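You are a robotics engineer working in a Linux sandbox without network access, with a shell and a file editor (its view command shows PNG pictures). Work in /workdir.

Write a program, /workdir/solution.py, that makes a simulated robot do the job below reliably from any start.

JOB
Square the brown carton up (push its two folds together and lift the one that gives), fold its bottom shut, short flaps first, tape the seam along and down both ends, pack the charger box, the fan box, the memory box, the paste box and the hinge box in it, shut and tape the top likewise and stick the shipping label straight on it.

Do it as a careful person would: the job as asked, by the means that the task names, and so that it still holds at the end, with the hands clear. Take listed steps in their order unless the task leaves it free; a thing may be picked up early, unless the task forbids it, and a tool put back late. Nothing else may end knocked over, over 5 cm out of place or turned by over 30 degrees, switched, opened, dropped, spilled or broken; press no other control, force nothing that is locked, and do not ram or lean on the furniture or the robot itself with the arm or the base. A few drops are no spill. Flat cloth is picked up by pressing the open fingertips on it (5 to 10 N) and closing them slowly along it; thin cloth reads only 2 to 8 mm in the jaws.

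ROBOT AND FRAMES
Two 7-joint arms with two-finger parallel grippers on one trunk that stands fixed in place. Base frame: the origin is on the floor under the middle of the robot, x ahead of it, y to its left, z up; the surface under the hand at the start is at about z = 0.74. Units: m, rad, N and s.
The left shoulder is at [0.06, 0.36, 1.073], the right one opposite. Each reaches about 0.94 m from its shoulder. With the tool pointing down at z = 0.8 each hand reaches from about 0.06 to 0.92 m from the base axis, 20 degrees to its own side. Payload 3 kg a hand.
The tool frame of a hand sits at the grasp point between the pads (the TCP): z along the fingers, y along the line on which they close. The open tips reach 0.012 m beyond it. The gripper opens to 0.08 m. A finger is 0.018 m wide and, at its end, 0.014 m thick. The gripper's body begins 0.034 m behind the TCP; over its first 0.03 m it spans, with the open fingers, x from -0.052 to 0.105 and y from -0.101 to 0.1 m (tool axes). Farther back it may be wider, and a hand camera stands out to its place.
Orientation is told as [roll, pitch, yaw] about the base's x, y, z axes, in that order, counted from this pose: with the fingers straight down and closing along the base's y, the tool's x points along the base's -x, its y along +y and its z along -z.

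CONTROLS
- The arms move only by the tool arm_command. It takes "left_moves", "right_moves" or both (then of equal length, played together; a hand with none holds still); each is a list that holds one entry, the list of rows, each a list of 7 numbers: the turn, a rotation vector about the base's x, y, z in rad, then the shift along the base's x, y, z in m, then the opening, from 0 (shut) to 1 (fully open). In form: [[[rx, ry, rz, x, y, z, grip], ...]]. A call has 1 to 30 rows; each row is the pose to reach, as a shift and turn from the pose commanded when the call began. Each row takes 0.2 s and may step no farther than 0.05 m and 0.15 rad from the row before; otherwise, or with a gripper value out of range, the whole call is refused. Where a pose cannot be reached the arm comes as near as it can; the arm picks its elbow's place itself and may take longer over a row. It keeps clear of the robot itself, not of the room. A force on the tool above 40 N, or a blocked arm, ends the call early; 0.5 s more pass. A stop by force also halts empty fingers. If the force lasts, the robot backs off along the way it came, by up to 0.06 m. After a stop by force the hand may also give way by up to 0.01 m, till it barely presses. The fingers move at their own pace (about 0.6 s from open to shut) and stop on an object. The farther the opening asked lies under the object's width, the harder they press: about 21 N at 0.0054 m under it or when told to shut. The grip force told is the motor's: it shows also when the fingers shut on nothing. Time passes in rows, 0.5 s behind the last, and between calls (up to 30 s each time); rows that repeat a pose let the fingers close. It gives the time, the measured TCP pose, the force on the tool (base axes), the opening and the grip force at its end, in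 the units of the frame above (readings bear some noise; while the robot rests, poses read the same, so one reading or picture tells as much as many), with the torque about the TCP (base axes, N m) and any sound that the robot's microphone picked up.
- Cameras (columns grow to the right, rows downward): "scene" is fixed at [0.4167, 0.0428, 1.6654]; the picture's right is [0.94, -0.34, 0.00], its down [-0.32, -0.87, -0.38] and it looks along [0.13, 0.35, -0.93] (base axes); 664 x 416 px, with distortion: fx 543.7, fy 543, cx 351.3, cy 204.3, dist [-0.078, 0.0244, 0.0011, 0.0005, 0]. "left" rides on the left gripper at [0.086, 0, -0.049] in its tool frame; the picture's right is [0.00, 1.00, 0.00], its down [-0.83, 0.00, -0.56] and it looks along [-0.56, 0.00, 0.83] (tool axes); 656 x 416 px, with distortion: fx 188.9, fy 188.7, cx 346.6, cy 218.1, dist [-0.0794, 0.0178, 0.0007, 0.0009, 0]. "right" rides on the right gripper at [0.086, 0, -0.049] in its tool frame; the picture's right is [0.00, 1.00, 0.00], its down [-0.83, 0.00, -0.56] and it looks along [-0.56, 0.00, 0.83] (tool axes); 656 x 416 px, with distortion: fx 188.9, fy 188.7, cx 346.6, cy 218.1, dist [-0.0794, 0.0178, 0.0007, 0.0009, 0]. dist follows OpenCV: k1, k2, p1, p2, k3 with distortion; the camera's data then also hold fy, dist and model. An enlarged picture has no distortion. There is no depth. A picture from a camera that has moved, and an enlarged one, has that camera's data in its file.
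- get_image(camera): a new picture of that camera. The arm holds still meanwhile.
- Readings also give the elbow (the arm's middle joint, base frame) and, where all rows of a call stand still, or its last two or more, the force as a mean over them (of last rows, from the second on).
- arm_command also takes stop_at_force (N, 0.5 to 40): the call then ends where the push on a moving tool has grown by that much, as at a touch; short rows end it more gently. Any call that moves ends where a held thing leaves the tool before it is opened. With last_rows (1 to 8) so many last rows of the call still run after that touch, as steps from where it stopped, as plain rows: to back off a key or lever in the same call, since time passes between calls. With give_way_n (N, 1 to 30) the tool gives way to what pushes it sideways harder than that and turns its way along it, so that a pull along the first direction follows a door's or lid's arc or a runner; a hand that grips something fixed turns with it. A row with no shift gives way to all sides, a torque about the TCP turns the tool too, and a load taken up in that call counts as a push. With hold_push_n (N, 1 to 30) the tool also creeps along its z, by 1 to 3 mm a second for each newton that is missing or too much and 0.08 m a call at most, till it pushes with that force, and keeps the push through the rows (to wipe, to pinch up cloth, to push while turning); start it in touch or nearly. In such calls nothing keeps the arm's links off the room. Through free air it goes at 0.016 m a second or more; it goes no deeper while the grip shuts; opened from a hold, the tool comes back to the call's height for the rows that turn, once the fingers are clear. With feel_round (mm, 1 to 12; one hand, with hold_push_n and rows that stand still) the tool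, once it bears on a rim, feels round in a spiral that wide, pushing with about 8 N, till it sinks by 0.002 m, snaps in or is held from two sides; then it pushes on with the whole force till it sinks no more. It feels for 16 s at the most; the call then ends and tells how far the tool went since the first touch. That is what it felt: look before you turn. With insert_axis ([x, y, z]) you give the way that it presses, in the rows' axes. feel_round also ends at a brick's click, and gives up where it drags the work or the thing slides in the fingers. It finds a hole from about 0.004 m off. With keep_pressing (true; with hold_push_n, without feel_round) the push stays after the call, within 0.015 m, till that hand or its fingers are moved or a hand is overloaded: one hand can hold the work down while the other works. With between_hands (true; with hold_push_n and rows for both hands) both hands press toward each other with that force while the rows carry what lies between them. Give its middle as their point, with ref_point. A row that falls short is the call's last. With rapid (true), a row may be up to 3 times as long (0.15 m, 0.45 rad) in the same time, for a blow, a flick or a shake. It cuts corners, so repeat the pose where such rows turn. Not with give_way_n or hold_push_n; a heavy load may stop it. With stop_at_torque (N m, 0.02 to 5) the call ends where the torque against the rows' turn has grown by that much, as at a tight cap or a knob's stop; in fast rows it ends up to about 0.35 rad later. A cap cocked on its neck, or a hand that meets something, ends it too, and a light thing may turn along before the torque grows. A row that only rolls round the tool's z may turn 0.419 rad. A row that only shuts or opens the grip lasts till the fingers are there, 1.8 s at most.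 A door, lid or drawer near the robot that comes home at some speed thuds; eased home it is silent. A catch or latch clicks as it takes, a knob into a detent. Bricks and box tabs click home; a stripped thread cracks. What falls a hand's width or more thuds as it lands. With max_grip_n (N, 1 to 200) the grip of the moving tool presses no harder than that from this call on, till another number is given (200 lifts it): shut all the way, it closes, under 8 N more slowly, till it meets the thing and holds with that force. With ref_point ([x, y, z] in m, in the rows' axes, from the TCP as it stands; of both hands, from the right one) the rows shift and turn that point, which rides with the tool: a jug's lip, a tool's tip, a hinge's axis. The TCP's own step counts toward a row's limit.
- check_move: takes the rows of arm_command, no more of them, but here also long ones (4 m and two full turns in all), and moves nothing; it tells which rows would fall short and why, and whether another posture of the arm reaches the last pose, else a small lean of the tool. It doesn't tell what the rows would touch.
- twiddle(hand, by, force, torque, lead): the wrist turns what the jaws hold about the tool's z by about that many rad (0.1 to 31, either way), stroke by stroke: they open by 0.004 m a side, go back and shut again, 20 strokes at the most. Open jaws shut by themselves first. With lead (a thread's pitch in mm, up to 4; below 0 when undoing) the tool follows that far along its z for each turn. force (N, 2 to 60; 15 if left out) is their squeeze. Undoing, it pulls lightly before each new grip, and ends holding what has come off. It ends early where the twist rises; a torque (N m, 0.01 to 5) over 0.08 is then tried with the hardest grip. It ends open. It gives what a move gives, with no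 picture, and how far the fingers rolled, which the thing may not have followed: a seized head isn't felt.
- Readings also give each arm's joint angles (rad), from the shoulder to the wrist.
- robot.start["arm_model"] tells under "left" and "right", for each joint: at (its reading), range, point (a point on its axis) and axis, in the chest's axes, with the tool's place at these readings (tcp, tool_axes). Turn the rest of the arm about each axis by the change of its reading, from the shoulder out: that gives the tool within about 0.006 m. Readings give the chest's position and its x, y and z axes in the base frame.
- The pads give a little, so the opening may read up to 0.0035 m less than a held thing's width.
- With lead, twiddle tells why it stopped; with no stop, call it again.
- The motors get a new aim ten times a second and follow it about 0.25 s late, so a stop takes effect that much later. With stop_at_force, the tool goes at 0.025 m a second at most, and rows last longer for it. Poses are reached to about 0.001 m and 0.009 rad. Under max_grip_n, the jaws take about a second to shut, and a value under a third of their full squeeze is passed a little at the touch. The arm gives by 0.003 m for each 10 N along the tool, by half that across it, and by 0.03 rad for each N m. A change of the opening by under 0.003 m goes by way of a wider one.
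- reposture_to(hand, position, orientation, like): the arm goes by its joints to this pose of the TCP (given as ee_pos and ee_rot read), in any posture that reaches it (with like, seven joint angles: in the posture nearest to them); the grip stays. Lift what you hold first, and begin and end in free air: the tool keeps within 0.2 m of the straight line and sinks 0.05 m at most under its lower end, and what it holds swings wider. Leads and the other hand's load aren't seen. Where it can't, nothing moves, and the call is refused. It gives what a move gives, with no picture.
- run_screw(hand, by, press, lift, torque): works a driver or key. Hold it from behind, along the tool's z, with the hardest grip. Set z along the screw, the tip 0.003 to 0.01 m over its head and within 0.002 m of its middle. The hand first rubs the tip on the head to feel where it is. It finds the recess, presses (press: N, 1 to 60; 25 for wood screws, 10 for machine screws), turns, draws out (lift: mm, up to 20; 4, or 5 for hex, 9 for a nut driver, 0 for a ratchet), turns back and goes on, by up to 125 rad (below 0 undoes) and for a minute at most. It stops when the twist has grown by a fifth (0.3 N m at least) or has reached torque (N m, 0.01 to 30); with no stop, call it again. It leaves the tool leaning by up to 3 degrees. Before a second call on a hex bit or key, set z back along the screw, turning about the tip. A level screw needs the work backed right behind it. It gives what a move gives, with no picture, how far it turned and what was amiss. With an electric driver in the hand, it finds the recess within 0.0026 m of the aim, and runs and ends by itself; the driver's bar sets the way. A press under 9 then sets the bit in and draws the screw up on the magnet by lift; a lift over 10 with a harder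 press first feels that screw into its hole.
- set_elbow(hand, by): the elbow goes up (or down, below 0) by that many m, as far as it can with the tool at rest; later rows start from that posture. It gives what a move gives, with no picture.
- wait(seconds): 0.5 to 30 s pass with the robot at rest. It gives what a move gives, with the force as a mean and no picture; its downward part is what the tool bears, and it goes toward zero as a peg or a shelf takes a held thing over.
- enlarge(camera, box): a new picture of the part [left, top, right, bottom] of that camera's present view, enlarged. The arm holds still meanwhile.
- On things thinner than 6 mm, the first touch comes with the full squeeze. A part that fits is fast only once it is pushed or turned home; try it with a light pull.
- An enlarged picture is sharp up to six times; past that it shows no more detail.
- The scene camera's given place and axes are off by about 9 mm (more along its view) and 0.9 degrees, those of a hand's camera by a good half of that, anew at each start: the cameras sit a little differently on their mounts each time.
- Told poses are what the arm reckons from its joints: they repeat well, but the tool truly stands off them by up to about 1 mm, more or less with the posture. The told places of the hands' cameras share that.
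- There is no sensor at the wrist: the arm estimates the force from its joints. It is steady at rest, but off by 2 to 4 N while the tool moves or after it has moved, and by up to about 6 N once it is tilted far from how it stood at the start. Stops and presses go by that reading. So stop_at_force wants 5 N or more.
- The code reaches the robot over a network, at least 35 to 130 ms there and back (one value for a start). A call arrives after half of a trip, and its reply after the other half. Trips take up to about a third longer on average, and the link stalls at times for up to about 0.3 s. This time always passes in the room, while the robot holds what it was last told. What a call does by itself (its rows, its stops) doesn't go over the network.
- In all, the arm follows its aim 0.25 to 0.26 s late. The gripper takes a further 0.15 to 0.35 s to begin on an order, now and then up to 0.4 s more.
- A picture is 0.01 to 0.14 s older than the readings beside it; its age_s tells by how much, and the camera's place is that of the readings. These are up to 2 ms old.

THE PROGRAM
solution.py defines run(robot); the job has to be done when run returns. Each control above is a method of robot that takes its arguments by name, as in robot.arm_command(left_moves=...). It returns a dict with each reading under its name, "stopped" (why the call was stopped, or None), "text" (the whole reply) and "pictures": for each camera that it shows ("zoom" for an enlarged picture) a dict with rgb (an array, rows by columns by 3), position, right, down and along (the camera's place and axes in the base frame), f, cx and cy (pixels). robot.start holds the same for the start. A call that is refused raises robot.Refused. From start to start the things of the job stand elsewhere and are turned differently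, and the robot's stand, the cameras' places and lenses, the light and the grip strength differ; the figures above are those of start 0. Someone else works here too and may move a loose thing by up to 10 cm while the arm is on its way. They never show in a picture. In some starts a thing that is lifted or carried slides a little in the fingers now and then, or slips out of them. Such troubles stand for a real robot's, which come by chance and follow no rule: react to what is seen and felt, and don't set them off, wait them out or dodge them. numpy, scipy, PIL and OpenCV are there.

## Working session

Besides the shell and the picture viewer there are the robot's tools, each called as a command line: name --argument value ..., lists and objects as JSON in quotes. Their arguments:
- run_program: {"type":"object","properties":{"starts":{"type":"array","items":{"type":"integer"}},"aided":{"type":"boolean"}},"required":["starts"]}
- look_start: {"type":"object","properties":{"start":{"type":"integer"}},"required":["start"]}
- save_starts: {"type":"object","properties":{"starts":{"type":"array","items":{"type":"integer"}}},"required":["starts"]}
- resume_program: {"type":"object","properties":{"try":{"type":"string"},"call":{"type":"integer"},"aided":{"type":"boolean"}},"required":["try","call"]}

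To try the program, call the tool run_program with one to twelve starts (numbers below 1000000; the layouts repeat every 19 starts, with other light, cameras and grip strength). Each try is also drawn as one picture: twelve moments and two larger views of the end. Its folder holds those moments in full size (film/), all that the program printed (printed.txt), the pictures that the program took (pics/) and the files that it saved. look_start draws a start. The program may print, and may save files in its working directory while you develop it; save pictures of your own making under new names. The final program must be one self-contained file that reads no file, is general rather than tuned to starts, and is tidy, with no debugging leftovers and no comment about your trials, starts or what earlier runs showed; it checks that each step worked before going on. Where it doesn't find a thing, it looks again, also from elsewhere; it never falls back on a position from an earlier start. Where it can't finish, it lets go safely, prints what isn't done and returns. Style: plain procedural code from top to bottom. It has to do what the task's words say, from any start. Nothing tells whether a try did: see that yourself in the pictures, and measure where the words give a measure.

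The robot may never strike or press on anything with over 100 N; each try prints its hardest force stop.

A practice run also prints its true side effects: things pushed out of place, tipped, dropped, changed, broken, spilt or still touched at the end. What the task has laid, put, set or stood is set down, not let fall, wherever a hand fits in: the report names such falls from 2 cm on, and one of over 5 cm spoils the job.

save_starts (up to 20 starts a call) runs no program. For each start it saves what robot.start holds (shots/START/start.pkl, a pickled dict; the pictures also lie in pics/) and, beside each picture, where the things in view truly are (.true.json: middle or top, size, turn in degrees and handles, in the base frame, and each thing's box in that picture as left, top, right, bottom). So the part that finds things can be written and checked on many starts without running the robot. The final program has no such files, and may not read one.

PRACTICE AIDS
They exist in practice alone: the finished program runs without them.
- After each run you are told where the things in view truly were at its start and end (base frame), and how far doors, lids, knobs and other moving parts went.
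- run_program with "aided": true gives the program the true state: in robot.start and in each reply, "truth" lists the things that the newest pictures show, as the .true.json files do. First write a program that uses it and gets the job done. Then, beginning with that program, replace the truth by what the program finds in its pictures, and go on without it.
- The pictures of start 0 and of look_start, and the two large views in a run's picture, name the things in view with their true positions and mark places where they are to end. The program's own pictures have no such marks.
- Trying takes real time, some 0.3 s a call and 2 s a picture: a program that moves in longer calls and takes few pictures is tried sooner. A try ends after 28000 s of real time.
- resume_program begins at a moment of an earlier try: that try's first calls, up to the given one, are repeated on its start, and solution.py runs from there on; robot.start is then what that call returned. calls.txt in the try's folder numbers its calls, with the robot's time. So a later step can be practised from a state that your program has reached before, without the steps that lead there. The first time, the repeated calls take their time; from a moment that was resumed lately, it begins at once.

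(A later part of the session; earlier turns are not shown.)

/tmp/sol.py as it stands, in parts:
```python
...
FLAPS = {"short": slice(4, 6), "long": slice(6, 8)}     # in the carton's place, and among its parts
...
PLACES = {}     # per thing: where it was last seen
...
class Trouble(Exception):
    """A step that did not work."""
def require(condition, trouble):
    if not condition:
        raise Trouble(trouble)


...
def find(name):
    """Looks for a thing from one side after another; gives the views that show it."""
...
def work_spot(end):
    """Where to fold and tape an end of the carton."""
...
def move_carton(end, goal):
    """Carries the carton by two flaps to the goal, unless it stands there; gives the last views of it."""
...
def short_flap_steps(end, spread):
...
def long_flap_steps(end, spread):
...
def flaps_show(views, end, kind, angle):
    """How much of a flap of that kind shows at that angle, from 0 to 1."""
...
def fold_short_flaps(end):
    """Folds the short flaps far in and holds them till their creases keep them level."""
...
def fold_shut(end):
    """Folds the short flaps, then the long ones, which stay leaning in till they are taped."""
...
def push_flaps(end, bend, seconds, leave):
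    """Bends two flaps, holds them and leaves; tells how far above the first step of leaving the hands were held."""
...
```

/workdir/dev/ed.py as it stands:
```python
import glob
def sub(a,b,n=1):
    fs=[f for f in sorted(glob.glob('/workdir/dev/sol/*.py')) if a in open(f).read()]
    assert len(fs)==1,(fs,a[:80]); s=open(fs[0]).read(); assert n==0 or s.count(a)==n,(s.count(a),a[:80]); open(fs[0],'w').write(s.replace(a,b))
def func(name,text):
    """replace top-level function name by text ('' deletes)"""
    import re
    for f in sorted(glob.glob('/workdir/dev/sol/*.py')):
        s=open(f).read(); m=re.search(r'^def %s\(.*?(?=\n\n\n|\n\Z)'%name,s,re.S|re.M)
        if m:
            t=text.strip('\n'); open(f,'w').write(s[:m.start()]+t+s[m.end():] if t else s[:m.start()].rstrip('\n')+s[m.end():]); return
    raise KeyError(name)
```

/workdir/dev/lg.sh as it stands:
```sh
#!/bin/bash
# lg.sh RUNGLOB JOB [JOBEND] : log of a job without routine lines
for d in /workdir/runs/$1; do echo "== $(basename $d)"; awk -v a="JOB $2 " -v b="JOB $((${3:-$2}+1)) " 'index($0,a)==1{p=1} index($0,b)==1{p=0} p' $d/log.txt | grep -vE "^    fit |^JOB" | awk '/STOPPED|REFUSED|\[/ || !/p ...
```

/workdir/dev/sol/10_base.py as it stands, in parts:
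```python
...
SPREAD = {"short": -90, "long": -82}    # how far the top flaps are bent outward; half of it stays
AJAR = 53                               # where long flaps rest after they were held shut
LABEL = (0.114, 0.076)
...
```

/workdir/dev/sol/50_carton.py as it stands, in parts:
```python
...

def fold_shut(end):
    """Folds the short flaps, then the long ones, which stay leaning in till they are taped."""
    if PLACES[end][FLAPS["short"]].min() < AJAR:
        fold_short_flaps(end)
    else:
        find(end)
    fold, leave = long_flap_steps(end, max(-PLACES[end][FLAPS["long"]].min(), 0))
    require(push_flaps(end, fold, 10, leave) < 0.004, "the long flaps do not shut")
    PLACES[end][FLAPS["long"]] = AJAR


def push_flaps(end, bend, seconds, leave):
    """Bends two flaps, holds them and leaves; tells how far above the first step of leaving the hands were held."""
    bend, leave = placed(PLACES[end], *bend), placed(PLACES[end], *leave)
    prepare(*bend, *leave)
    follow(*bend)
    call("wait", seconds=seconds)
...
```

```bash
cd /workdir && for d in runs/070_* runs/062_*; do echo -n "$(basename $d) "; awk '/^JOB 2 /{p=1} /^JOB 3 /{p=0} /^JOB 10 /{p=1} /^JOB 11 /{p=0} p' $d/log.txt | awk '/wait push_flaps/{w++} /locate/{ if (w==1||w==3) {print "  after:", $0} else last=$0 } /wait push_flaps/{ if (w==1||w==3) print "\n  before:", last}' | sed -e 's/(cpu.*//' -e 's/locate True//' | cut -c1-190 | grep -v '^$'; done 2>&1 | head -100
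```

```text
070_start105   before:      bottom (0.4698,0.1214,13.1,-8.5,0.2,-0.1,-1.3,0.2) ERR(13,3) 1.1 bbf=-0 bw=81 fbf=-0 ftf=1 lbf=0 lw=99 rbf=-0 rw=99 
  after:      bottom (0.4718,0.1215,13.5,0.6,87.0,88.1,-1.7) ERR(1,-0) 0.5 bbf=-0 bw=90 fbf=-0 ftf=1 lbf=88 lw=90 rbf=91 rw=90 
  before:      top (0.5154,0.0869,11.7,-0.4,-38.6,-36.7,-43.3,-43.6) ERR(2,-0) 0.7 btf=-43 bw=91 ftf=-43 ltf=-37 lw=89 rtf=-37 
  after:      top (0.5156,0.0872,11.1,-0.7,88.4,84.5,-43.3,-43.6) ERR(3,1) 0.1 btf=-43 bw=91 ftf=-43 ltf=84 lw=89 rtf=89 
070_start107   before:      bottom (0.4152,0.1733,19.4,-8.0,1.1,-1.7,0.3) ERR(11,4) 0.4 bbf=-0 bw=81 fbf=-0 lbf=0 lw=99 rbf=-0 rw=99 
  after:      bottom (0.4171,0.1747,19.6,87.0,87.7,-0.8,-0.5) ERR(2,-0) 0.6 bbf=-0 bw=89 fbf=-0 lbf=88 lw=91 rbf=91 rw=91 
  before:      top (0.4805,0.1398,11.9,0.1,-37.0,-36.3,-42.5,-42.3) ERR(2,-0) -0.1 btf=-42 bw=90 ftf=-42 ltf=-37 lw=90 rtf=-37 
  after:      top (0.4808,0.1401,11.8,88.9,85.5,-42.1,-42.2) ERR(1,0) -0.2 btf=-42 bw=90 ftf=-42 ltf=84 lw=90 rtf=89 
070_start110   before:      bottom (0.4727,0.1231,12.6,-7.4,0.8,0.5,0.5) ERR(11,2) 0.6 bbf=-0 bw=82 fbf=-0 ftf=0 lbf=0 lw=98 rbf=-0 rw=98 
  after:      bottom (0.4775,0.1244,12.8,0.8,87.6,89.6,-0.4,0.5) ERR(1,-1) -0.2 bbf=-0 bw=90 fbf=-0 ftf=1 lbf=85 lw=90 rbf=95 rw=90 
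  before:      top (0.5152,0.0879,11.9,0.2,-37.5,-36.2,-43.0,-43.3) ERR(0,-0) -0.1 btf=-42 bw=90 ftf=-42 ltf=-37 lw=90 rtf=-37 
  after:      top (0.5152,0.0879,11.5,88.5,83.1,-42.9,-43.2) ERR(0,-0) -0.5 bbf=90 btf=-42 bw=90 ftf=-42 ltf=84 lw=90 rtf=89 
070_start111   before:      bottom (0.4205,0.1663,19.6,-8.8,1.8,3.0,1.2,2.4) ERR(12,5) 0.6 bbf=-0 bw=81 fbf=-0 ftf=0 lbf=0 lw=99 rbf=0 rw=99 
  after:      bottom (0.4243,0.1672,19.7,0.7,87.2,93.7,-1.4,1.0) ERR(1,0) 0.7 bbf=-0 bw=90 fbf=-0 ftf=0 lbf=86 lw=90 rbf=94 rw=90 
  before:      top (0.4651,0.1326,12.1,0.5,-37.1,-36.3,-42.4,-43.3) ERR(1,2) 0.1 btf=-42 bw=90 ftf=-42 ltf=-37 lw=90 rtf=-37 
  after:      top (0.4647,0.1326,11.8,0.2,90.9,87.1,-43.3,-43.2) ERR(1,2) -0.2 btf=-42 bw=90 ftf=-42 ltf=84 lw=90 rtf=89 
070_start112   before:      bottom (0.5777,0.0655,0.5,-3.0,1.2,0.6,-0.2,0.8) ERR(6,0) 0.5 bbf=-0 bw=86 fbf=-0 ftf=1 lbf=0 lw=94 rbf=-0 rw=94 
  after:      bottom (0.5803,0.0652,1.0,0.6,88.6,88.8,0.4,0.6) ERR(0,1) 1.0 bbf=-0 bw=90 fbf=-0 ftf=1 lbf=87 lw=90 rbf=91 rw=90 
  before:      top (0.5696,0.0660,12.2,-0.4,-36.9,-36.2,-42.4,-43.0) ERR(3,1) 0.2 btf=-42 bw=91 ftf=-42 ltf=-37 rtf=-36 rw=89 
  after:      top (0.5712,0.0659,11.8,-0.3,90.3,92.9,-42.2,-43.1) ERR(2,1) 0.8 btf=-42 bw=91 ftf=-42 ltf=91 lw=89 rtf=89 rw=89 
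070_start113   before:      bottom (0.4708,0.1302,13.0,-8.9,0.4,-0.6,0.6) ERR(13,4) -0.0 bbf=-0 bw=81 fbf=-0 ftf=1 lbf=0 lw=99 rbf=-0 rw=99 
  after:      bottom (0.4702,0.1301,13.2,0.6,87.5,88.7,-1.4,0.2) ERR(0,0) 0.2 bbf=-0 btf=1 bw=90 fbf=-0 ftf=0 lbf=91 lw=90 rbf=87 rw=90 
  before:      top (0.4957,0.0966,11.6,-0.2,-37.6,-37.2,-43.3,-42.4) ERR(2,1) -0.4 btf=-42 bw=91 ftf=-43 ltf=-36 lw=89 rtf=-37 
  after:      top (0.4969,0.0971,11.4,-0.2,88.9,86.7,-43.9,-42.5) ERR(2,0) 0.4 btf=-42 bw=91 ftf=-43 ltf=84 lw=89 rtf=89 
070_start114   before:      bottom (0.4674,0.2156,13.4,-6.2,1.5,1.0,0.1,1.0) ERR(9,3) 0.4 bbf=-0 bw=82 fbf=-0 lbf=0 lw=98 rbf=0 rw=98 
  after:      bottom (0.4760,0.2166,13.8,0.4,87.8,88.3,-0.9,0.1) ERR(1,-0) 0.8 bbf=-0 btf=1 bw=89 fbf=-0 lbf=81 lw=91 rbf=101 rw=91 
  after:      bottom (0.4772,0.2341,15.1,1.5,85.7,87.2,6.8,8.1) ERR(-1,-1) 1.1 bbf=8 btf=0 bw=90 fbf=8 ftf=1 lbf=81 lw=90 rbf=100 rtf=-0 rw=90 
  after:      bottom (0.4762,0.2500,15.9,1.9,84.0,86.5,9.3,9.9) ERR(-1,-1) 0.9 bbf=9 btf=-1 bw=91 fbf=10 ftf=2 lbf=81 lw=89 rbf=100 rtf=-0 rw=89 
  after:      bottom (0.4756,0.2671,17.3,1.3,81.9,85.4,9.7,9.0) ERR(-0,-1) 1.3 bbf=9 btf=1 bw=90 fbf=10 ftf=1 lbf=81 lw=90 rbf=100 rtf=-0 rw=90 
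  after:      bottom (0.4720,0.2935,18.2,1.1,79.2,85.3,10.3,7.5) ERR(-1,-1) 1.2 bbf=9 btf=0 bw=90 fbf=10 ftf=2 lbf=81 lw=90 rbf=100 rtf=-0 rw=90 
  after:      bottom (0.4716,0.3090,18.8,0.9,75.5,85.1,10.0,8.8) ERR(-1,-0) 0.8 bbf=10 btf=0 bw=90 fbf=10 ftf=2 lbf=81 lw=90 rbf=100 rtf=-0 rw=90 
  after:      bottom (0.4701,0.3229,19.3,1.5,71.8,85.4,9.8,9.4) ERR(-2,-1) 0.3 bbf=10 bw=91 fbf=10 ftf=2 lbf=81 lw=89 rbf=100 rtf=-0 rw=89 
  after:      bottom (0.4705,0.3384,19.6,0.3,72.2,85.5,10.0,9.7) ERR(-0,-1) 0.6 bbf=10 btf=-0 bw=90 fbf=10 ftf=1 lbf=81 lw=90 rbf=100 rtf=-0 rw=90 
  after:      bottom (0.4706,0.3538,20.7,0.3,74.5,86.0,10.7,9.1) ERR(-0,-0) 0.7 bbf=10 btf=0 bw=90 fbf=10 ftf=1 lbf=81 lw=90 rbf=100 rtf=-0 rw=90 
070_start115   before:      bottom (0.4976,0.1394,12.8,-6.4,1.0,2.5,-0.4,2.2) ERR(10,2) 0.8 bbf=-0 bw=82 fbf=-0 ftf=1 lbf=0 lw=98 rbf=-0 rw=98 
  after:      bottom (0.5015,0.1404,12.8,0.1,88.3,88.9,-1.0,1.3) ERR(1,-1) 0.8 bbf=-0 bw=90 fbf=-0 ftf=0 lbf=86 lw=90 rbf=94 rw=90 
  before:      top (0.4958,0.1057,11.7,-36.3,-36.5,-44.2,-42.9) ERR(1,1) 0.7 btf=-42 bw=90 ftf=-43 ltf=-36 lw=90 rtf=-37 
  after:      top (0.4960,0.1057,11.4,88.9,88.8,-43.8,-42.7) ERR(1,1) 0.4 btf=-42 bw=90 ftf=-42 ltf=89 lw=90 rtf=89 
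070_start116   before:      bottom (0.4677,0.1052,13.2,-6.4,1.3,0.4,2.4) ERR(10,2) 1.2 bbf=-0 bw=83 fbf=-0 ftf=1 lbf=0 lw=97 rbf=-0 rw=97 
  after:      bottom (0.4682,0.1052,13.5,-0.3,89.0,90.5,-0.1,1.6) ERR(2,-1) 1.5 bbf=-0 bw=89 fbf=-0 ftf=0 lbf=89 lw=91 rbf=89 rw=91 
  before:      top (0.4898,0.1063,11.5,-0.1,-35.9,-35.5,-42.1,-42.3) ERR(1,-1) 0.5 btf=-42 bw=90 ftf=-42 ltf=-36 rtf=-37 rw=90 
  after:      top (0.4890,0.1064,11.3,93.6,90.4,-42.7,-42.2) ERR(1,-1) 0.3 btf=-42 bw=90 ftf=-42 ltf=84 rtf=89 rw=90 
070_start117   before:      bottom (0.5167,0.1068,13.2,-5.8,1.9,0.4,0.4) ERR(11,3) 1.2 bbf=-0 bw=83 fbf=-0 lbf=0 lw=97 rbf=-0 rw=97 
  after:      bottom (0.5178,0.1068,13.6,0.1,88.3,88.0,-0.3) ERR(2,1) 0.6 bbf=-0 bw=90 fbf=-0 lbf=90 lw=90 rbf=90 rw=90 
  before:      top (0.5450,0.1089,11.9,-0.6,-37.0,-35.4,-41.0,-42.7) ERR(2,1) -0.1 btf=-42 bw=91 ftf=-42 ltf=-37 lw=89 rtf=-37 
  after:      top (0.5450,0.1085,11.7,-0.5,89.3,85.8,-41.3,-42.8) ERR(2,0) 0.7 btf=-42 bw=91 ftf=-42 ltf=84 lw=89 rtf=89 
062_start52   before:      bottom (0.4658,0.1643,19.6,-7.7,2.4,2.5,0.7,2.6) ERR(12,5) 0.6 bbf=-0 bw=81 fbf=-0 ftf=1 lbf=0 lw=99 rbf=-0 rw=99 
  after:      bottom (0.4626,0.1637,19.9,0.5,87.3,90.0,-1.1,0.6) ERR(1,1) 0.9 bbf=-0 bw=89 fbf=-0 ftf=1 lbf=93 lw=91 rbf=86 rw=91 
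  before:      top (0.4890,0.1306,11.8,0.2,-36.5,-35.5,-41.8,-42.8) ERR(0,2) -0.2 btf=-42 bw=90 ftf=-42 ltf=-36 lw=90 rtf=-36 
  after:      top (0.4891,0.1300,11.9,0.3,91.0,89.3,-42.3,-43.0) ERR(0,1) -0.1 btf=-42 bw=90 ftf=-42 ltf=84 lw=90 rtf=89 
062_start53   before:      bottom (0.4653,0.1080,12.8,-8.5,0.4,-0.2,-0.4) ERR(11,4) 0.8 bbf=-0 bw=81 fbf=-0 ftf=1 lbf=0 lw=99 rbf=0 rw=99 
  after:      bottom (0.4688,0.1083,12.8,0.4,86.8,88.3,-1.0,-0.4) ERR(-0,0) 0.8 bbf=-0 bw=90 fbf=-0 ftf=1 lbf=87 lw=90 rbf=92 rw=90 
  before:      top (0.4906,0.1086,11.7,-0.1,-38.3,-36.8,-42.8,-42.4) ERR(1,1) -0.3 btf=-42 bw=91 ftf=-42 ltf=-36 lw=89 rtf=-37 rw=89 
  after:      top (0.4913,0.1080,11.6,-0.1,88.6,87.2,-43.3,-41.9) ERR(1,-0) -0.4 (old) btf=-42 bw=91 ftf=-42 ltf=84 lw=89 rtf=89 rw=89 
062_start54   before:      bottom (0.4400,0.1751,19.3,-8.0,1.0,3.7,-0.1,4.5) ERR(12,4) 1.3 bbf=-0 bw=81 fbf=-0 ftf=1 lbf=0 lw=99 rbf=-0 rw=99 
  after:      bottom (0.4408,0.1751,20.1,1.3,88.8,93.5,-1.2,0.9) ERR(-0,-1) 1.1 bbf=-0 bw=90 fbf=-0 ftf=1 lbf=89 lw=90 rbf=90 rw=90 
  before:      top (0.4793,0.1416,11.9,-36.0,-35.8,-42.7,-42.9) ERR(0,1) -0.1 bbf=90 btf=-42 bw=91 ftf=-42 ltf=-37 lw=89 rtf=-37 
  after:      top (0.4788,0.1416,11.5,-0.4,88.8,83.4,-42.8,-42.5) ERR(-0,1) -0.5 (old) bbf=90 btf=-42 bw=91 ftf=-42 ltf=84 lw=89 rtf=89 
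062_start55   before:      bottom (0.5618,0.0745,1.0,-8.3,1.8,1.1,2.7) ERR(13,2) 1.0 bbf=-0 btf=-0 bw=81 fbf=-0 lbf=0 lw=99 rbf=-0 rw=99 
  after:      bottom (0.5641,0.0741,1.4,0.5,89.0,89.7,1.5) ERR(0,0) 0.4 bbf=-0 btf=1 bw=90 fbf=-0 lbf=88 lw=90 rbf=90 rw=90 
  before:      top (0.5612,0.0771,11.8,-0.8,-35.7,-36.9,-42.2,-43.5) ERR(2,2) -0.2 btf=-43 bw=91 ftf=-43 ltf=-37 lw=89 rtf=-37 rw=89 
  after:      top (0.5620,0.0766,11.7,-0.8,90.7,90.2,-42.7,-43.2) ERR(3,2) -0.3 (old) bbf=90 btf=-42 bw=91 ftf=-43 lbf=90 ltf=84 lw=89 rtf=89 rw=89 
062_start56   before:      bottom (0.4753,0.1068,12.9,-8.4,1.4,-0.5,0.2,0.8) ERR(12,5) -0.1 bbf=-0 bw=81 fbf=-0 ftf=1 lbf=0 lw=99 rbf=0 rw=99 
  after:      bottom (0.4742,0.1067,13.7,1.2,88.3,89.1,-1.0) ERR(-1,1) 0.7 bbf=-0 bw=91 fbf=-0 ftf=1 lbf=91 lw=89 rbf=88 rw=89 
  before:      top (0.5000,0.1075,12.0,-0.4,-37.9,-36.5,-42.8,-43.1) ERR(1,0) -0.0 btf=-42 bw=91 ftf=-42 ltf=-37 rtf=-37 rw=89 
  after:      top (0.4994,0.1067,11.6,-0.4,89.7,89.2,-43.1,-43.0) ERR(1,1) -0.4 btf=-42 bw=91 ftf=-42 ltf=84 rtf=89 rw=89 
062_start58   before:      bottom (0.4733,0.1255,11.8,-3.8,0.5,0.9) ERR(5,2) -0.2 bbf=0 bw=86 fbf=-0 ftf=1 lbf=0 lw=94 rbf=-0 rw=94 
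  after:      bottom (0.4727,0.1254,12.1,0.7,88.1,88.9,-1.2,0.7) ERR(-0,-1) 0.1 bbf=0 bw=90 fbf=-0 ftf=1 lbf=90 lw=90 rbf=88 rw=90 
  before:      top (0.4895,0.1237,11.8,-0.2,-38.1,-36.8,-44.0,-42.7) ERR(1,-0) -0.2 btf=-42 bw=91 ftf=-42 ltf=-37 rtf=-37 rw=89 
  after:      top (0.4893,0.1239,11.4,-0.1,90.8,87.7,-43.8,-42.6) ERR(1,-0) 0.4 btf=-42 bw=91 ftf=-42 ltf=84 rtf=89 rw=89 
062_start60   before:      bottom (0.5157,0.1010,13.3,-7.8,0.4,0.8,0.2,0.3) ERR(11,4) 1.3 bbf=-0 bw=81 fbf=-0 ftf=1 lbf=0 lw=99 rbf=-0 rw=99 
  after:      bottom (0.5183,0.1018,13.3,-0.2,87.6,88.9,-0.6) ERR(1,1) 0.3 bbf=-0 bw=89 fbf=-0 ftf=0 lbf=88 lw=91 rbf=91 rw=91 
  before:      top (0.5405,0.0668,12.2,-36.8,-36.0,-42.5,-43.4) ERR(-0,1) 0.2 btf=-43 bw=90 ftf=-42 ltf=-37 lw=90 rtf=-37 
  after:      top (0.5407,0.0664,11.9,0.1,89.2,87.3,-42.3,-43.8) ERR(-0,1) -0.1 btf=-43 bw=90 ftf=-42 ltf=84 lw=90 rtf=89 
062_start61   before:      bottom (0.5242,0.1274,13.0,-7.4,1.5,0.6,0.9,1.3) ERR(11,4) -0.0 bbf=-0 bw=81 fbf=-0 ftf=1 lbf=0 lw=99 rbf=-0 rw=99 
  after:      bottom (0.5252,0.1282,13.8,1.3,88.0,89.9,-0.6,0.7) ERR(-1,0) 0.8 bbf=-0 bw=91 fbf=-0 ftf=1 lbf=89 lw=89 rbf=90 rw=89 
  before:      top (0.5489,0.0921,12.1,-0.8,-37.4,-36.7,-43.5,-43.8) ERR(2,1) 0.1 btf=-43 bw=92 ftf=-42 ltf=-37 lw=88 rtf=-37 rw=88 
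  after:      top (0.5479,0.0927,11.9,-1.2,92.5,88.1,-42.7,-43.4) ERR(1,2) -0.1 (old) bbf=90 btf=-42 bw=92 ftf=-42 ltf=84 lw=88 rtf=89 rw=88 
062_start64   before:      bottom (0.4726,0.1195,13.0,-7.9,1.1,0.3,-0.7,1.7) ERR(11,2) 1.0 bbf=-0 bw=82 fbf=-0 lbf=0 lw=98 rbf=-0 rw=98 
  after:      bottom (0.4736,0.1198,13.3,88.0,89.2,-1.4,1.0) ERR(1,-1) 0.3 bbf=-0 bw=90 fbf=-0 ftf=1 lbf=88 lw=90 rbf=90 rw=90 
  before:      top (0.4951,0.1197,11.6,-0.6,-37.1,-35.9,-42.6,-42.9) ERR(1,-0) 0.6 btf=-42 bw=91 ftf=-42 ltf=-37 lw=89 rtf=-37 rw=89 
  after:      top (0.4945,0.1191,11.1,-0.8,92.9,87.2,-43.2,-42.4) ERR(1,-1) 0.1 (old) btf=-42 bw=91 ftf=-42 ltf=83 lw=89 rtf=89 rw=89 
062_start69   before:      bottom (0.4199,0.1822,19.1,-6.8,0.7,-0.8,0.2,0.3) ERR(8,4) 1.1 bbf=-0 bw=83 fbf=0 lbf=0 lw=97 rbf=-0 rw=97 
  after:      bottom (0.4189,0.1816,19.1,0.2,87.6,88.1,-0.8) ERR(-0,1) 0.1 bbf=-0 bw=90 fbf=0 lbf=92 lw=90 rbf=87 rw=90 
  before:      top (0.4849,0.1489,11.6,-38.1,-36.3,-43.3,-42.5) ERR(80,-32) -78.4 bbf=90 btf=-42 bw=90 ftf=-42 ltf=-36 lw=90 rtf=-37 
  after:      top (0.4840,0.1482,11.3,93.9,85.0,-43.2,-42.5) ERR(79,-33) -78.7 (old) bbf=90 btf=-42 bw=90 ftf=-42 ltf=84 lw=90 rtf=89 
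062_start81   before:      bottom (0.4086,0.1720,18.8,-7.2,-0.1,0.3,-0.6,0.6) ERR(106,41) -24.2 bbf=-0 bw=82 fbf=-0 ftf=1 lbf=0 lw=98 rbf=0 rw=98 
  after:      bottom (0.4077,0.1718,19.1,0.3,88.0,89.1,-0.8,0.4) ERR(105,41) -23.9 (old) bbf=-0 bw=90 fbf=-0 ftf=1 lbf=90 lw=90 rbf=88 rw=90 
  before:      top (0.4443,0.1369,17.7,-0.3,-36.9,-37.1,-43.3,-42.9) ERR(0,1) 0.7 btf=-42 bw=91 ftf=-42 lbf=90 ltf=-37 lw=89 rtf=-37 
  after:      top (0.4438,0.1367,17.0,-0.9,89.2,82.7,-43.1,-43.0) ERR(-0,1) 0.0 (old) btf=-42 bw=91 ftf=-42 lbf=90 ltf=84 lw=89 rtf=89 
```

```bash
cd /workdir && N=45 dev/lg.sh 070_start114 2
```

```text
== 070_start114
    best_place ['(0.4650,0.2155,12.0)'] 
    locate True bottom (0.4180,0.2136,41.2,-9.4,1.6,1.3) ERR(10,9) 0.2 bbf=0 bw=79 fbf=0 lbf=0 lw=101 rbf=0 rw=101 
#51 t159 rp move_carton:15<fold_short_flaps:2 r q(0.6,0.0,0.3,2.1,-0.1,0.8,0.3) dq0.21
#52 t163 rp move_carton:15<fold_short_flaps:2 l q(0.0,-0.5,0.0,2.6,0.2,1.2,0.7) dq0.02
#54 t167 mv move_carton:16 |l F(2,0,1) o3.2 |r F(0,0,1) o3.2
#55 t173 mv move_carton:18 |l F(-1,1,0) o40.1 |r F(2,2,-1) o40.1
    locate True bottom (0.4674,0.2156,13.4,-6.2,1.5,1.0,0.1,1.0) ERR(9,3) 0.4 bbf=-0 bw=82 fbf=-0 lbf=0 lw=98 rbf=0 rw=98 
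#61 t184 rp push_flaps:3<fold_short_flaps:5 r q(1.0,0.1,0.2,2.0,-0.2,0.9,-0.5) dq0.05
#62 t186 rp push_flaps:3<fold_short_flaps:5 l q(-0.0,0.2,0.2,1.9,0.0,1.2,-1.2) dq0.02
#64 t193 mv push_flaps:4 |l e(-1,0,1) F(-5,1,5) o80.0 |r e(2,1,3) F(3,2,4) o80.0
#65 t216 wait push_flaps:5 |l e(-1,0,1) F(-4,0,4) o80.0 |r e(2,0,3) F(4,3,4) o80.0
#66 t217 mv push_flaps:7 |l e(0,0,1) F(-1,0,2) o79.8 |r e(1,0,0) F(2,2,-1) o80.0
    locate True bottom (0.4760,0.2166,13.8,0.4,87.8,88.3,-0.9,0.1) ERR(1,0) 0.8 bbf=-0 btf=1 bw=89 fbf=-0 lbf=81 lw=91 rbf=101 rw=91 
    shows bottom 0.04 
    shows bottom 0.00 
#72 t226 rp push_flaps:3<fold_shut:7 r q(0.9,0.2,-0.2,1.8,0.3,1.0,-1.2) dq0.03
#73 t227 rp push_flaps:3<fold_shut:7 l q(-0.2,-0.5,0.1,2.6,0.4,1.0,-1.6) dq0.01
#75 t233 mv push_flaps:4 |l e(-1,21,54) F(-1,7,4) o32.1 |r e(13,-22,54) F(1,-7,4) o32.8 STOPPED stopped in row 18 (right hand): the force on the tool passed its limit at 50 N 
TROUBLE follow<follow<push_flaps stopped in row 18 (right hand): the force on the tool passed its limit at 50 N (the readings are from after the stop); the commanded pose is now the m
#79 t235 wait let_go:2 |l e(0,-1,0) F(-1,5,3) o32.1 |r F(2,-4,3) o32.3
#80 t236 mv let_go:8 |l F(-1,4,4) o47.7
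#81 t238 mv let_go:9 |l e(-1,-2,-1) F(1,-1,1) o48.1
#82 t239 mv let_go:8 |r F(2,0,-2) o48.3
#83 t241 mv let_go:9 |r F(0,0,0) o48.3
    locate True bottom (0.4772,0.2341,15.1,1.5,85.7,87.2,6.8,8.1) ERR(-1,-1) 1.1 bbf=8 btf=0 bw=90 fbf=8 ftf=1 lbf=81 lw=90 rbf=100 rtf=-0 rw=90 
#89 t249 rp push_flaps:3<fold_shut:7 r q(0.9,0.3,-0.2,1.8,0.3,1.0,-1.2) dq0.01
#90 t250 rp push_flaps:3<fold_shut:7 l q(-0.2,-0.5,0.1,2.6,0.4,1.0,-1.6) dq0.01
#92 t256 mv push_flaps:4 |l e(-1,18,54) F(0,6,5) o32.3 |r e(12,-21,55) F(2,-6,2) o31.9 STOPPED stopped in row 19 (left hand): the force on the tool passed its limit at 48 N 
TROUBLE follow<follow<push_flaps stopped in row 19 (left hand): the force on the tool passed its limit at 48 N (the readings are from after the stop); the commanded pose is now the me
#96 t258 wait let_go:2 |l e(0,-1,0) F(0,4,6) o32.1 |r e(0,1,0) F(3,-4,3) o31.9
#97 t259 mv let_go:8 |l F(0,4,5) o47.9
#98 t261 mv let_go:9 |l e(-1,-1,-1) F(0,0,0) o48.3
#99 t263 mv let_go:8 |r F(0,1,-1) o48.1
#100 t265 mv let_go:9 |r e(1,0,-1) F(1,1,-1) o48.1
    locate True bottom (0.4762,0.2500,15.9,1.9,84.0,86.5,9.3,9.9) ERR(-1,-1) 0.9 bbf=9 btf=-1 bw=91 fbf=10 ftf=2 lbf=81 lw=89 rbf=100 rtf=-0 rw=89 
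#106 t272 rp push_flaps:3<fold_shut:7 l q(-0.2,-0.5,0.1,2.6,0.4,1.0,-1.6) dq0.01
#107 t274 rp push_flaps:3<fold_shut:7 r q(0.9,0.3,-0.2,1.7,0.3,1.0,-1.2) dq0.01
#109 t279 mv push_flaps:4 |l e(-2,20,54) F(0,6,5) o32.3 |r e(13,-21,55) F(3,-6,0) o31.5 STOPPED stopped in row 18 (left hand): the force on the tool passed its limit at 46 N 
TROUBLE follow<follow<push_flaps stopped in row 18 (left hand): the force on the tool passed its limit at 46 N (the readings are from after the stop); the commanded pose is now the me
#113 t281 wait let_go:2 |l e(1,-1,-1) F(0,3,5) o32.3 |r e(0,1,0) F(1,-4,2) o31.5
#114 t283 mv let_go:8 |l F(0,2,6) o48.1
#115 t285 mv let_go:9 |l e(-1,-2,-1) F(-1,-2,1) o48.3
#116 t286 mv let_go:8 |r F(1,0,-1) o47.5
#117 t288 mv let_go:9 |r e(1,-1,-1) F(0,0,-2) o47.5
    locate True bottom (0.4756,0.2671,17.3,1.3,81.9,85.4,9.7,9.0) ERR(0,-1) 1.3 bbf=9 btf=1 bw=90 fbf=10 ftf=1 lbf=81 lw=90 rbf=100 rtf=-0 rw=90 
```

```bash
cd /workdir; for d in runs/070_* runs/062_*; do echo "$(basename $d) $(awk '/^JOB 10 /{p=1} /^JOB 11 /{p=0} p' $d/log.txt | grep -E 'push_flaps:4' | sed -e 's/.*push_flaps:4//' | tr '\n' ' ' | cut -c1-260)"; done | head -12; grep -i -E "flap" runs/070_start115/printed.txt | head; sed -n 1,3p runs/070_start115/calls.txt
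```

```text
070_start105  |l e(-2,-1,2) F(-4,0,7) o79.9 |r e(5,1,6) F(10,1,11) o79.9  |l e(1,-2,5) F(-3,1,12) o32.1 |r e(-0,1,5) F(-2,-0,8) o32.4 
070_start107  |l e(-2,-1,2) F(-8,-0,11) o79.9 |r e(4,1,5) F(11,3,9) o79.9  |l e(1,-1,4) F(-2,-0,14) o32.4 |r e(-0,2,5) F(2,3,10) o31.7 
070_start110  |l e(-2,-1,2) F(-3,-1,5) o80.1 |r e(5,1,6) F(7,1,10) o80.1  |l e(1,-1,5) F(-0,-0,9) o31.9 |r e(-0,1,5) F(-0,0,10) o32.3 
070_start111  |l e(-2,-2,3) F(-8,-0,10) o79.9 |r e(5,1,5) F(8,2,10) o79.9  |l e(1,-1,4) F(1,-1,14) o32.0 |r e(-1,2,5) F(2,-1,10) o31.7 
070_start112  |l e(-1,-1,3) F(-6,-1,6) o80.0 |r e(1,1,2) F(5,4,4) o80.0  |l e(1,-2,4) F(0,-4,9) o32.0 |r e(0,2,5) F(1,1,10) o32.0 
070_start113  |l e(-1,-1,2) F(-3,-2,6) o79.9 |r e(5,1,5) F(8,2,7) o79.9  |l e(0,-2,4) F(1,-1,14) o32.2 |r e(-0,2,4) F(-1,-0,9) o32.6 
070_start114 
070_start115  |l e(-2,-2,3) F(-7,1,10) o80.1 |r e(2,1,3) F(5,2,5) o80.1  |l e(1,-1,4) F(-0,-2,14) o31.9 |r e(-0,2,4) F(0,3,12) o32.3 
070_start116  |l e(-2,-1,2) F(-7,1,7) o80.1 |r e(4,1,5) F(6,4,8) o80.1  |l e(0,-1,4) F(-2,-2,11) o32.6 |r e(0,1,4) F(3,1,10) o32.1 
070_start117  |l e(-2,-2,3) F(-6,-3,10) o79.9 |r e(5,2,5) F(9,5,7) o79.9  |l e(0,-2,5) F(-2,-2,12) o32.6 |r e(-0,2,5) F(-2,-0,11) o32.6 
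062_start52  |l e(-1,-1,2) F(-6,0,8) o79.9 |r e(5,1,5) F(11,2,8) o79.9  |l e(1,-1,4) F(-4,1,11) o32.2 |r e(0,2,4) F(3,0,10) o32.3 
062_start53  |l e(-1,-0,2) F(-4,-2,6) o79.9 |r e(5,1,5) F(8,2,7) o79.9  |l e(1,-1,4) F(0,-2,13) o31.9 |r e(-1,1,4) F(0,-1,6) o32.1 
1 1.3 s reposture_to
2 3.3 s reposture_to
3 4.5 s reposture_to
```

```bash
cd /workdir && cat dev/sol/60_pack.py; sed -n 120,200p dev/devtail.py
```

```text
# ---------------------------------------------------------------- packing

# Per box: its place along the carton, the height of what it lies on, and the hand's roll.
# Two go to the ends first; the others make a pile in the middle, which leaves the short flaps room.
PACKING = {"memory": (0.045, 0.007, 24), "paste": (-0.036, 0.006, -24), "charger": (0.008, 0.0055, 7),
           "fan": (0.005, 0.0335, 0), "hinge": (0.006, 0.0555, 0)}
ASKEW_WIDTH = 0.02      # how much wider a box may read that sits askew in the jaws


def askew(place, yaw):
    """How far a hand that is turned from a box's length by yaw is off square with the box."""
    return wrap(yaw, 180 if place[3] > place[4] else 90)


def box_path(place, grip, *heights):
    """Poses at heights over the grip on a box; a grip is the hand's yaw from the box's length, its tilt and its play."""
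    yaw, tilt, play = grip
    opening = ((place[4] + 0.018 * abs(sin(askew(place, yaw)))) / cos(askew(place, yaw)) + play) / 0.08
    tool = turn(Z, place[2] + yaw) @ turn(Y, tilt) @ DOWN
    return [(at(place, (0, 0, place[5] + 0.002 + height)), tool, opening) for height in heights]


def packing_tilt(name, tilt):
    """The tilt of the hand in the carton; on top of the pile it may stay nearer to the tilt that it gripped with."""
    return 20 if PACKING[name][1] < 0.02 else np.clip(tilt, 5, 22)


def plan_pick(name, place):
    """The best way to pick a box up from a place: its cost, the hand and the grip."""
    grips = [grip for grip in itertools.product(range(0, 360, 15), (-16, -4, 8, 20, 32), (0.012, 0.022))
             if abs(askew(place, grip[0])) <= 30 and box_path(place, grip, 0)[0][2] <= 1
             and abs(grip[1] - packing_tilt(name, grip[1])) < 26]
    costs = [0.02 * abs(askew(place, yaw)) + 0.02 * abs(tilt - 8) + 30 * (0.022 - play) for yaw, tilt, play in grips]
    cost, hand, best = roomiest([box_path(place, grip, *np.linspace(0.22, 0, 12)) for grip in grips], costs, name)
    return cost, hand, grips[best]


def free_place(name):
    """A place near by to which a box can slide and where it is easy to pick up: its cost and the place."""
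    place, blocks, options = PLACES[name], obstacles(name), []
    outline = [(x * place[3], y * place[4], 0.012) for x, y in itertools.product(np.linspace(-0.5, 0.5, 7), repeat=2)]
    for far, bearing in itertools.product((0.03, 0.06, 0.09, 0.13), range(0, 360, 30)):
        goal = place + (far * cos(bearing), far * sin(bearing), 0, 0, 0, 0)
        swept = np.vstack([at(now, outline) for now in np.linspace(place, goal, 7)[1:]])
        if np.all(np.abs(goal[:2] - PLACES["table"][:2]) < np.divide(TABLE_SIZE, 2) - 0.05):
            options.append((min(2 * lack(clearance(swept, 0, blocks), 0.004), CRAMPED) + 15 * far, tuple(goal)))
    best = (np.inf, tuple(place))
    for cost, goal in sorted(options):
        if cost + 0.5 < best[0]:
            best = min(best, (cost + plan_pick(name, vec(*goal))[0], goal))
    return best[0], vec(*best[1])


def drag_path(place, goal, tool, point):
    """Poses in which the fingertips' edges come down on a point of a box's top, draw it to the goal and leave it."""
    heights = (0.22, 0.16, 0.12, 0.08, 0.04, 0.01)
    lifts = [height * Z - min(height, 0.1) * tool[:, 2] * (1.3, 1.3, 0) for height in heights]
    way, touching = vec(*(goal - place)[:2], 0), fingertip(at(place, place[3:] * (*point, 1)), Z, tool, 0.06)
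    shifts = [*lifts, *np.linspace(0, way, 4) - 0.0025 * Z, *way + lifts[::-1]]
    return [shifted(touching, shift) for shift in shifts]


def drag_free(name, worth):
    """Draws a box that is hemmed in to where it lies free, if that costs less than it is worth; tells whether it did."""
    place, (later, goal) = PLACES[name], free_place(name)
    ways = list(itertools.product(range(0, 360, 20), (-28, -12, 12, 26, 42), (0, -20, 20),
                                  ((0, 0), *itertools.product((-0.25, 0.25), (-0.15, 0.15)))))
    paths = [drag_path(place, goal, turn(Z, yaw) @ turn(Y, tilt) @ turn(X, roll) @ DOWN, point)
             for yaw, tilt, roll, point in ways]
    costs = [0.03 * abs(tilt) + 0.06 * abs(roll) + 1.5 * any(point) for _, tilt, roll, point in ways]
    cost, hand, best = roomiest(paths, costs, name)
    if cost + later >= worth:
        return False
    speeds = [0.2] * 4 + [0.08] * 2 + [0.012] + [0.04] * 4 + [0.2] * 5
    steps = [{hand: pose, "speed": speed} for pose, speed in zip(paths[best], speeds)]
    park(OTHER[hand])
    prepare(*steps, but=[name])
    follow(*steps[:4])
    look_closely(name, hand)
    follow(*steps[4:])
    PLACES[name] = goal
    return True


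def pick(name, hand, grip):
    """Lifts a box and gives its corners in the tool's frame; one that stands on a narrow side is tipped over instead."""
    def over(place, *heights, speed=0.2):
        return [{hand: pose, "speed": speed} for pose in box_path(place, grip, *heights)]

    place = PLACES[name]
    park(OTHER[hand])
    prepare(*over(place, 0.22, 0), but=[name])
    follow(*over(place, 0.06))
    seen = look_closely(name, hand)
    follow(*over(seen, 0.02))
    require(not follow(*over(seen, 0, speed=0.025), stop_at_force=10), f"the fingers meet something at the {name} box")
    if place[5] > BOXES[name][2] + 0.003:
        aside = max((moved(seen, side * (place[5] + 0.015) * Y) for side in (1, -1)),
                    key=lambda goal: clearance(shape(name, goal)[0], 0, obstacles(name, "table")))
        follow(*over(aside, 0, 0.12, speed=0.06))
        return None
    set_grip(0, hand)
    require(holds(hand, place[4], ASKEW_WIDTH), f"the jaws do not close on the {name} box")
    LIFTED[name], (position, tool, _) = seen, AIM[hand]
    follow({hand: shifted(AIM[hand], 0.02 * Z), "speed": 0.06}, {hand: shifted(AIM[hand], 0.22 * Z)})
    aligned = seen + (0, 0, askew(place, grip[0]), 0, 0, 0)
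    return (shape(name, aligned)[0] - position) @ tool


def packing_step(hand, along, height, tilt, roll, opening, speed=0.2):
    pose = vec(-0.00025 * tilt, along, height), turn(X, roll) @ turn(Y, tilt) @ DOWN, opening
    return placed(PLACES["top"][:3] - (0, 0, 90), {hand: pose, "speed": speed})[0]


def put_in(name, hand, grip, corners):
    """Sets a box down in the carton, by touch, and leaves it."""
    (along, floor, roll), tilt = PACKING[name], packing_tilt(name, grip[1])
    height = floor + 0.001 - (corners @ (turn(X, roll) @ turn(Y, tilt) @ DOWN).T)[:, 2].min()
    astray = sum(BOXES[other][2] for other in LIFTED if other != name and abs(PACKING[other][0]) < 0.02)
    path = [packing_step(hand, along, now, tilt, roll, 0) for now in (0.25, height + 0.03, height - astray)]
    prepare(*path, but=[name])
    follow(path[1])
    follow(dict(path[2], speed=0.018), stop_at_force=8)
    require(holds(hand, PLACES[name][4], ASKEW_WIDTH), f"the {name} box slipped out of the fingers")
    opening = ROBOT[hand + "_opening"] / 0.08 + 0.13
    set_grip(opening, hand)
    del PLACES[name], LIFTED[name]
    if along > 0.02:
        # Shut fingers push the first box on toward the end wall, which gives the pile more room.
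        follow(packing_step(hand, along, 0.075, tilt, roll, opening), packing_step(hand, 0.009, 0.075, tilt, 12, 0, 0.04),
               packing_step(hand, 0.009, 0.05, tilt, 12, 0))
        follow(packing_step(hand, 0.009, 0.028, tilt, 12, 0, 0.02), packing_step(hand, 0.03, 0.03, tilt, 22, 0, 0.02),
               stop_at_force=8)
    follow({hand: shifted(AIM[hand], (TABLE + 0.25 - AIM[hand][0][2]) * Z)})


def fell_inside(name, views):
    """Whether a box that slipped from the fingers lies in the carton."""
    inside = at(PLACES["top"], block((0, 0, 0.04), (*INNER, 0.08)))
    if locate(name, views):
        return clearance(at(PLACES[name], [0.04 * Z]), 0, [inside]) < 0
    return shows(views, name, [inside]) > 0.015


def pack(name):
    for attempt in range(TRIES + 1):
        if name not in PLACES:
            return
        views = move_carton("top", PLACES["packing"])
        if name in LIFTED and fell_inside(name, views):
            del PLACES[name]
            return
        if not locate(name, views):
            find(name)
        cost, hand, grip = plan_pick(name, PLACES[name])
        if cost > ROOMY * (1 + attempt) and drag_free(name, cost - 1):
            continue
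        require(hand, f"no hand reaches the {name} box")
        corners = pick(name, hand, grip)
        if corners is not None:
            put_in(name, hand, grip, corners)
    require(name not in PLACES, f"the {name} box does not lie flat")
    _D['start'] = {k: v for k, v in p.start.items() if k not in ('pictures', 'truth', 'text')}
    _D['scene'] = _D['start']['scene'] = p.start.get('scene') or {k: np.array(v) for k, v in p.start['pictures']['scene'].items() if k != 'rgb'}
    try: _run(p); _log('RETURNED job', _D['job'])
    except _Stop: _log('STOPPED AS ASKED')
    except Exception: _log('CRASH', _tb.format_exc()[-1200:])
    finally: _save()
_roomiest = roomiest
def roomiest(*a):
    r = _roomiest(*a); w = _where()
    if not any(x.startswith('free_place') for x in w): _log('    roomiest', w[1], '%.1f' % r[0], r[1], r[2])
    return r
```

```bash
cd /workdir && cp -r dev/sol /tmp/sol_070 && grep -n "fold_shut\|fold_short" dev/sol/*.py && cd dev && python3 - <<'EOF'
from ed import *
func('fold_short_flaps', '''def fold_short_flaps(end, seconds):
    """Folds the short flaps far in and holds them, so that their creases keep them down."""
    fold, leave = short_flap_steps(end, max(-PLACES[end][FLAPS["short"]].min(), 0))
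    push_flaps(end, fold, seconds, leave)
    PLACES[end][FLAPS["short"]] = 90
    if flaps_show(find(end), end, "short", 0) > 0.45:
        PLACES[end][FLAPS["short"]] = 0
        raise Trouble("the short flaps do not stay down")
''')
func('fold_shut', '''def fold_shut(end):
    """Folds the short flaps, then the long ones, which stay leaning in till they are taped.

    The long flaps jam on a short one that is not level, and the first fold may shift the carton: so there are two.
    """
    if PLACES[end][FLAPS["short"]].min() < AJAR:
        move_carton(end, work_spot(end))
    else:
        find(end)
    if PLACES[end][FLAPS["long"]].max() < 20:
        for seconds in CREASING[end]:
            fold_short_flaps(end, seconds)
    fold, leave = long_flap_steps(end, max(-PLACES[end][FLAPS["long"]].min(), 0))
    require(push_flaps(end, fold, 10, leave) < 0.004, "the long flaps do not shut")
    PLACES[end][FLAPS["long"]] = AJAR
''')
sub('''AJAR = 53 ''', '''CREASING = {"bottom": (0.5, 22), "top": (30, 30)}       # seconds for which the short flaps are held down, each time
AJAR = 53 ''')
EOF
cd .. && python3 dev/build.py resume=070_start114:2 last=2
```

```text
dev/sol/50_carton.py:265:def fold_short_flaps(end):
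dev/sol/50_carton.py:278:def fold_shut(end):
dev/sol/50_carton.py:281:        fold_short_flaps(end)
dev/sol/90_run.py:41:            ("folding the bottom", fold_shut, "bottom"), ("taping the bottom", tape_shut, "bottom"),
dev/sol/90_run.py:43:            ("folding the top", fold_shut, "top"), ("taping the top", tape_shut, "top"),
resume /workdir/runs/070_start114 call 46 t 134.7 ['45 134.8 s get_image', '46 134.9 s get_image', '47 154.6 s reposture_to']
1858 lines
```

resume_program --try "070_start114" --call 46 --aided true

```text
start 114: the program ran to its end; ended at 267 s after 43 calls; force stops 0; side effects: none; picture: runs/071_start114/film.png
truly, at the start (base frame, m): charger box middle [0.693, 0.482, 0.755], turned -118.0 degrees; brown carton inside top [0.461, 0.328, 0.818], turned -86.0 degrees; fan box middle [0.666, 0.35, 0.751], turned -119.0 degrees; memory box middle [0.695, 0.254, 0.749], turned -87.0 degrees; paste box middle [0.771, 0.342, 0.752], turned 101.0 degrees; hinge box middle [0.692, 0.128, 0.752], turned -57.0 degrees; shipping label middle [0.421, 0.53, 0.815], turned -75.0 degrees; red tape gun middle [0.552, -0.061, 0.769], turned 10.0 degrees; label feeder middle [0.446, 0.537, 0.777], turned -75.0 degrees; brown carton left bottom flap middle [0.418, 0.361, 0.748], turned to 0.0 degrees (shut 90.0, open 0.0); brown carton front bottom flap middle [0.417, 0.325, 0.742], turned to 0.0 degrees (shut 90.0, open 0.0); brown carton left wall middle [0.498, 0.366, 0.748], turned to 2.0 degrees (shut 90.0, open 0.0); brown carton back top flap middle [0.594, 0.187, 0.751], turned to 0.0 degrees (shut 90.0, open 0.0); brown carton right wall middle [0.512, 0.146, 0.744], turned to 2.0 degrees (shut 90.0, open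 0.0); brown carton back wall middle [0.51, 0.181, 0.751], turned to 178.0 degrees (shut 90.0, open 0.0); brown carton right bottom flap middle [0.433, 0.141, 0.744], turned to -0.0 degrees (shut 90.0, open 0.0)
truly, at the end (base frame, m): brown carton middle [0.456, 0.293, 0.861], turned -166.0 degrees; charger box middle [0.693, 0.482, 0.755], turned -118.0 degrees; brown carton inside top [0.475, 0.219, 0.901], turned -166.0 degrees; fan box middle [0.666, 0.35, 0.751], turned -119.0 degrees; memory box middle [0.695, 0.254, 0.749], turned -87.0 degrees; paste box middle [0.771, 0.342, 0.752], turned 101.0 degrees; hinge box middle [0.692, 0.128, 0.752], turned -57.0 degrees; shipping label middle [0.421, 0.53, 0.815], turned -75.0 degrees; brown carton back bottom flap middle [0.485, 0.173, 0.93], turned to 53.0 degrees (shut 90.0, open 0.0); brown carton front bottom flap middle [0.464, 0.263, 0.93], turned to 53.0 degrees (shut 90.0, open 0.0); brown carton right bottom flap middle [0.403, 0.2, 0.904], turned to 89.2 degrees (shut 90.0, open 0.0); brown carton left bottom flap middle [0.546, 0.236, 0.904], turned to 89.5 degrees (shut 90.0, open 0.0); brown carton back wall middle [0.493, 0.144, 0.861], turned to 90.5 degrees (shut 90.0, open 0.0); brown carton right wall middle [0.366, 0.191, 0.861], turned to 89.5 degrees (shut 90.0, open 0.0); brown carton left wall middle [0.583, 0.245, 0.861], turned to 89.5 degrees (shut 90.0, open 0.0); brown carton back top flap middle [0.493, 0.144, 0.778], turned to 0.1 degrees (shut 90.0, open 0.0)
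truly, parts that move: brown carton left bottom flap turns from 90 (shut) to 0 (open) degrees: 0 at the start, 0 to 147.7 on the way, 89.5 at the end; brown carton front bottom flap turns from 90 (shut) to 0 (open) degrees: 0 at the start, -0.3 to 90.3 on the way, 53 at the end; brown carton left wall turns from 90 (shut) to 0 (open) degrees: 2 at the start, 2 to 135 on the way, 89.5 at the end; brown carton back top flap turns from 90 (shut) to 0 (open) degrees: 0 at the start, -0.5 to 0.7 on the way, 0.1 at the end; brown carton right wall turns from 90 (shut) to 0 (open) degrees: 2 at the start, 2 to 135 on the way, 89.5 at the end; brown carton back wall turns from 90 (shut) to 0 (open) degrees: 178 at the start, 45 to 178 on the way, 90.5 at the end; brown carton right bottom flap turns from 90 (shut) to 0 (open) degrees: -0 at the start, -0 to 163.8 on the way, 89.2 at the end; brown carton left top flap turns from 90 (shut) to 0 (open) degrees: 0 at the start, 0 to 0.3 on the way, 0.3 at the end
```

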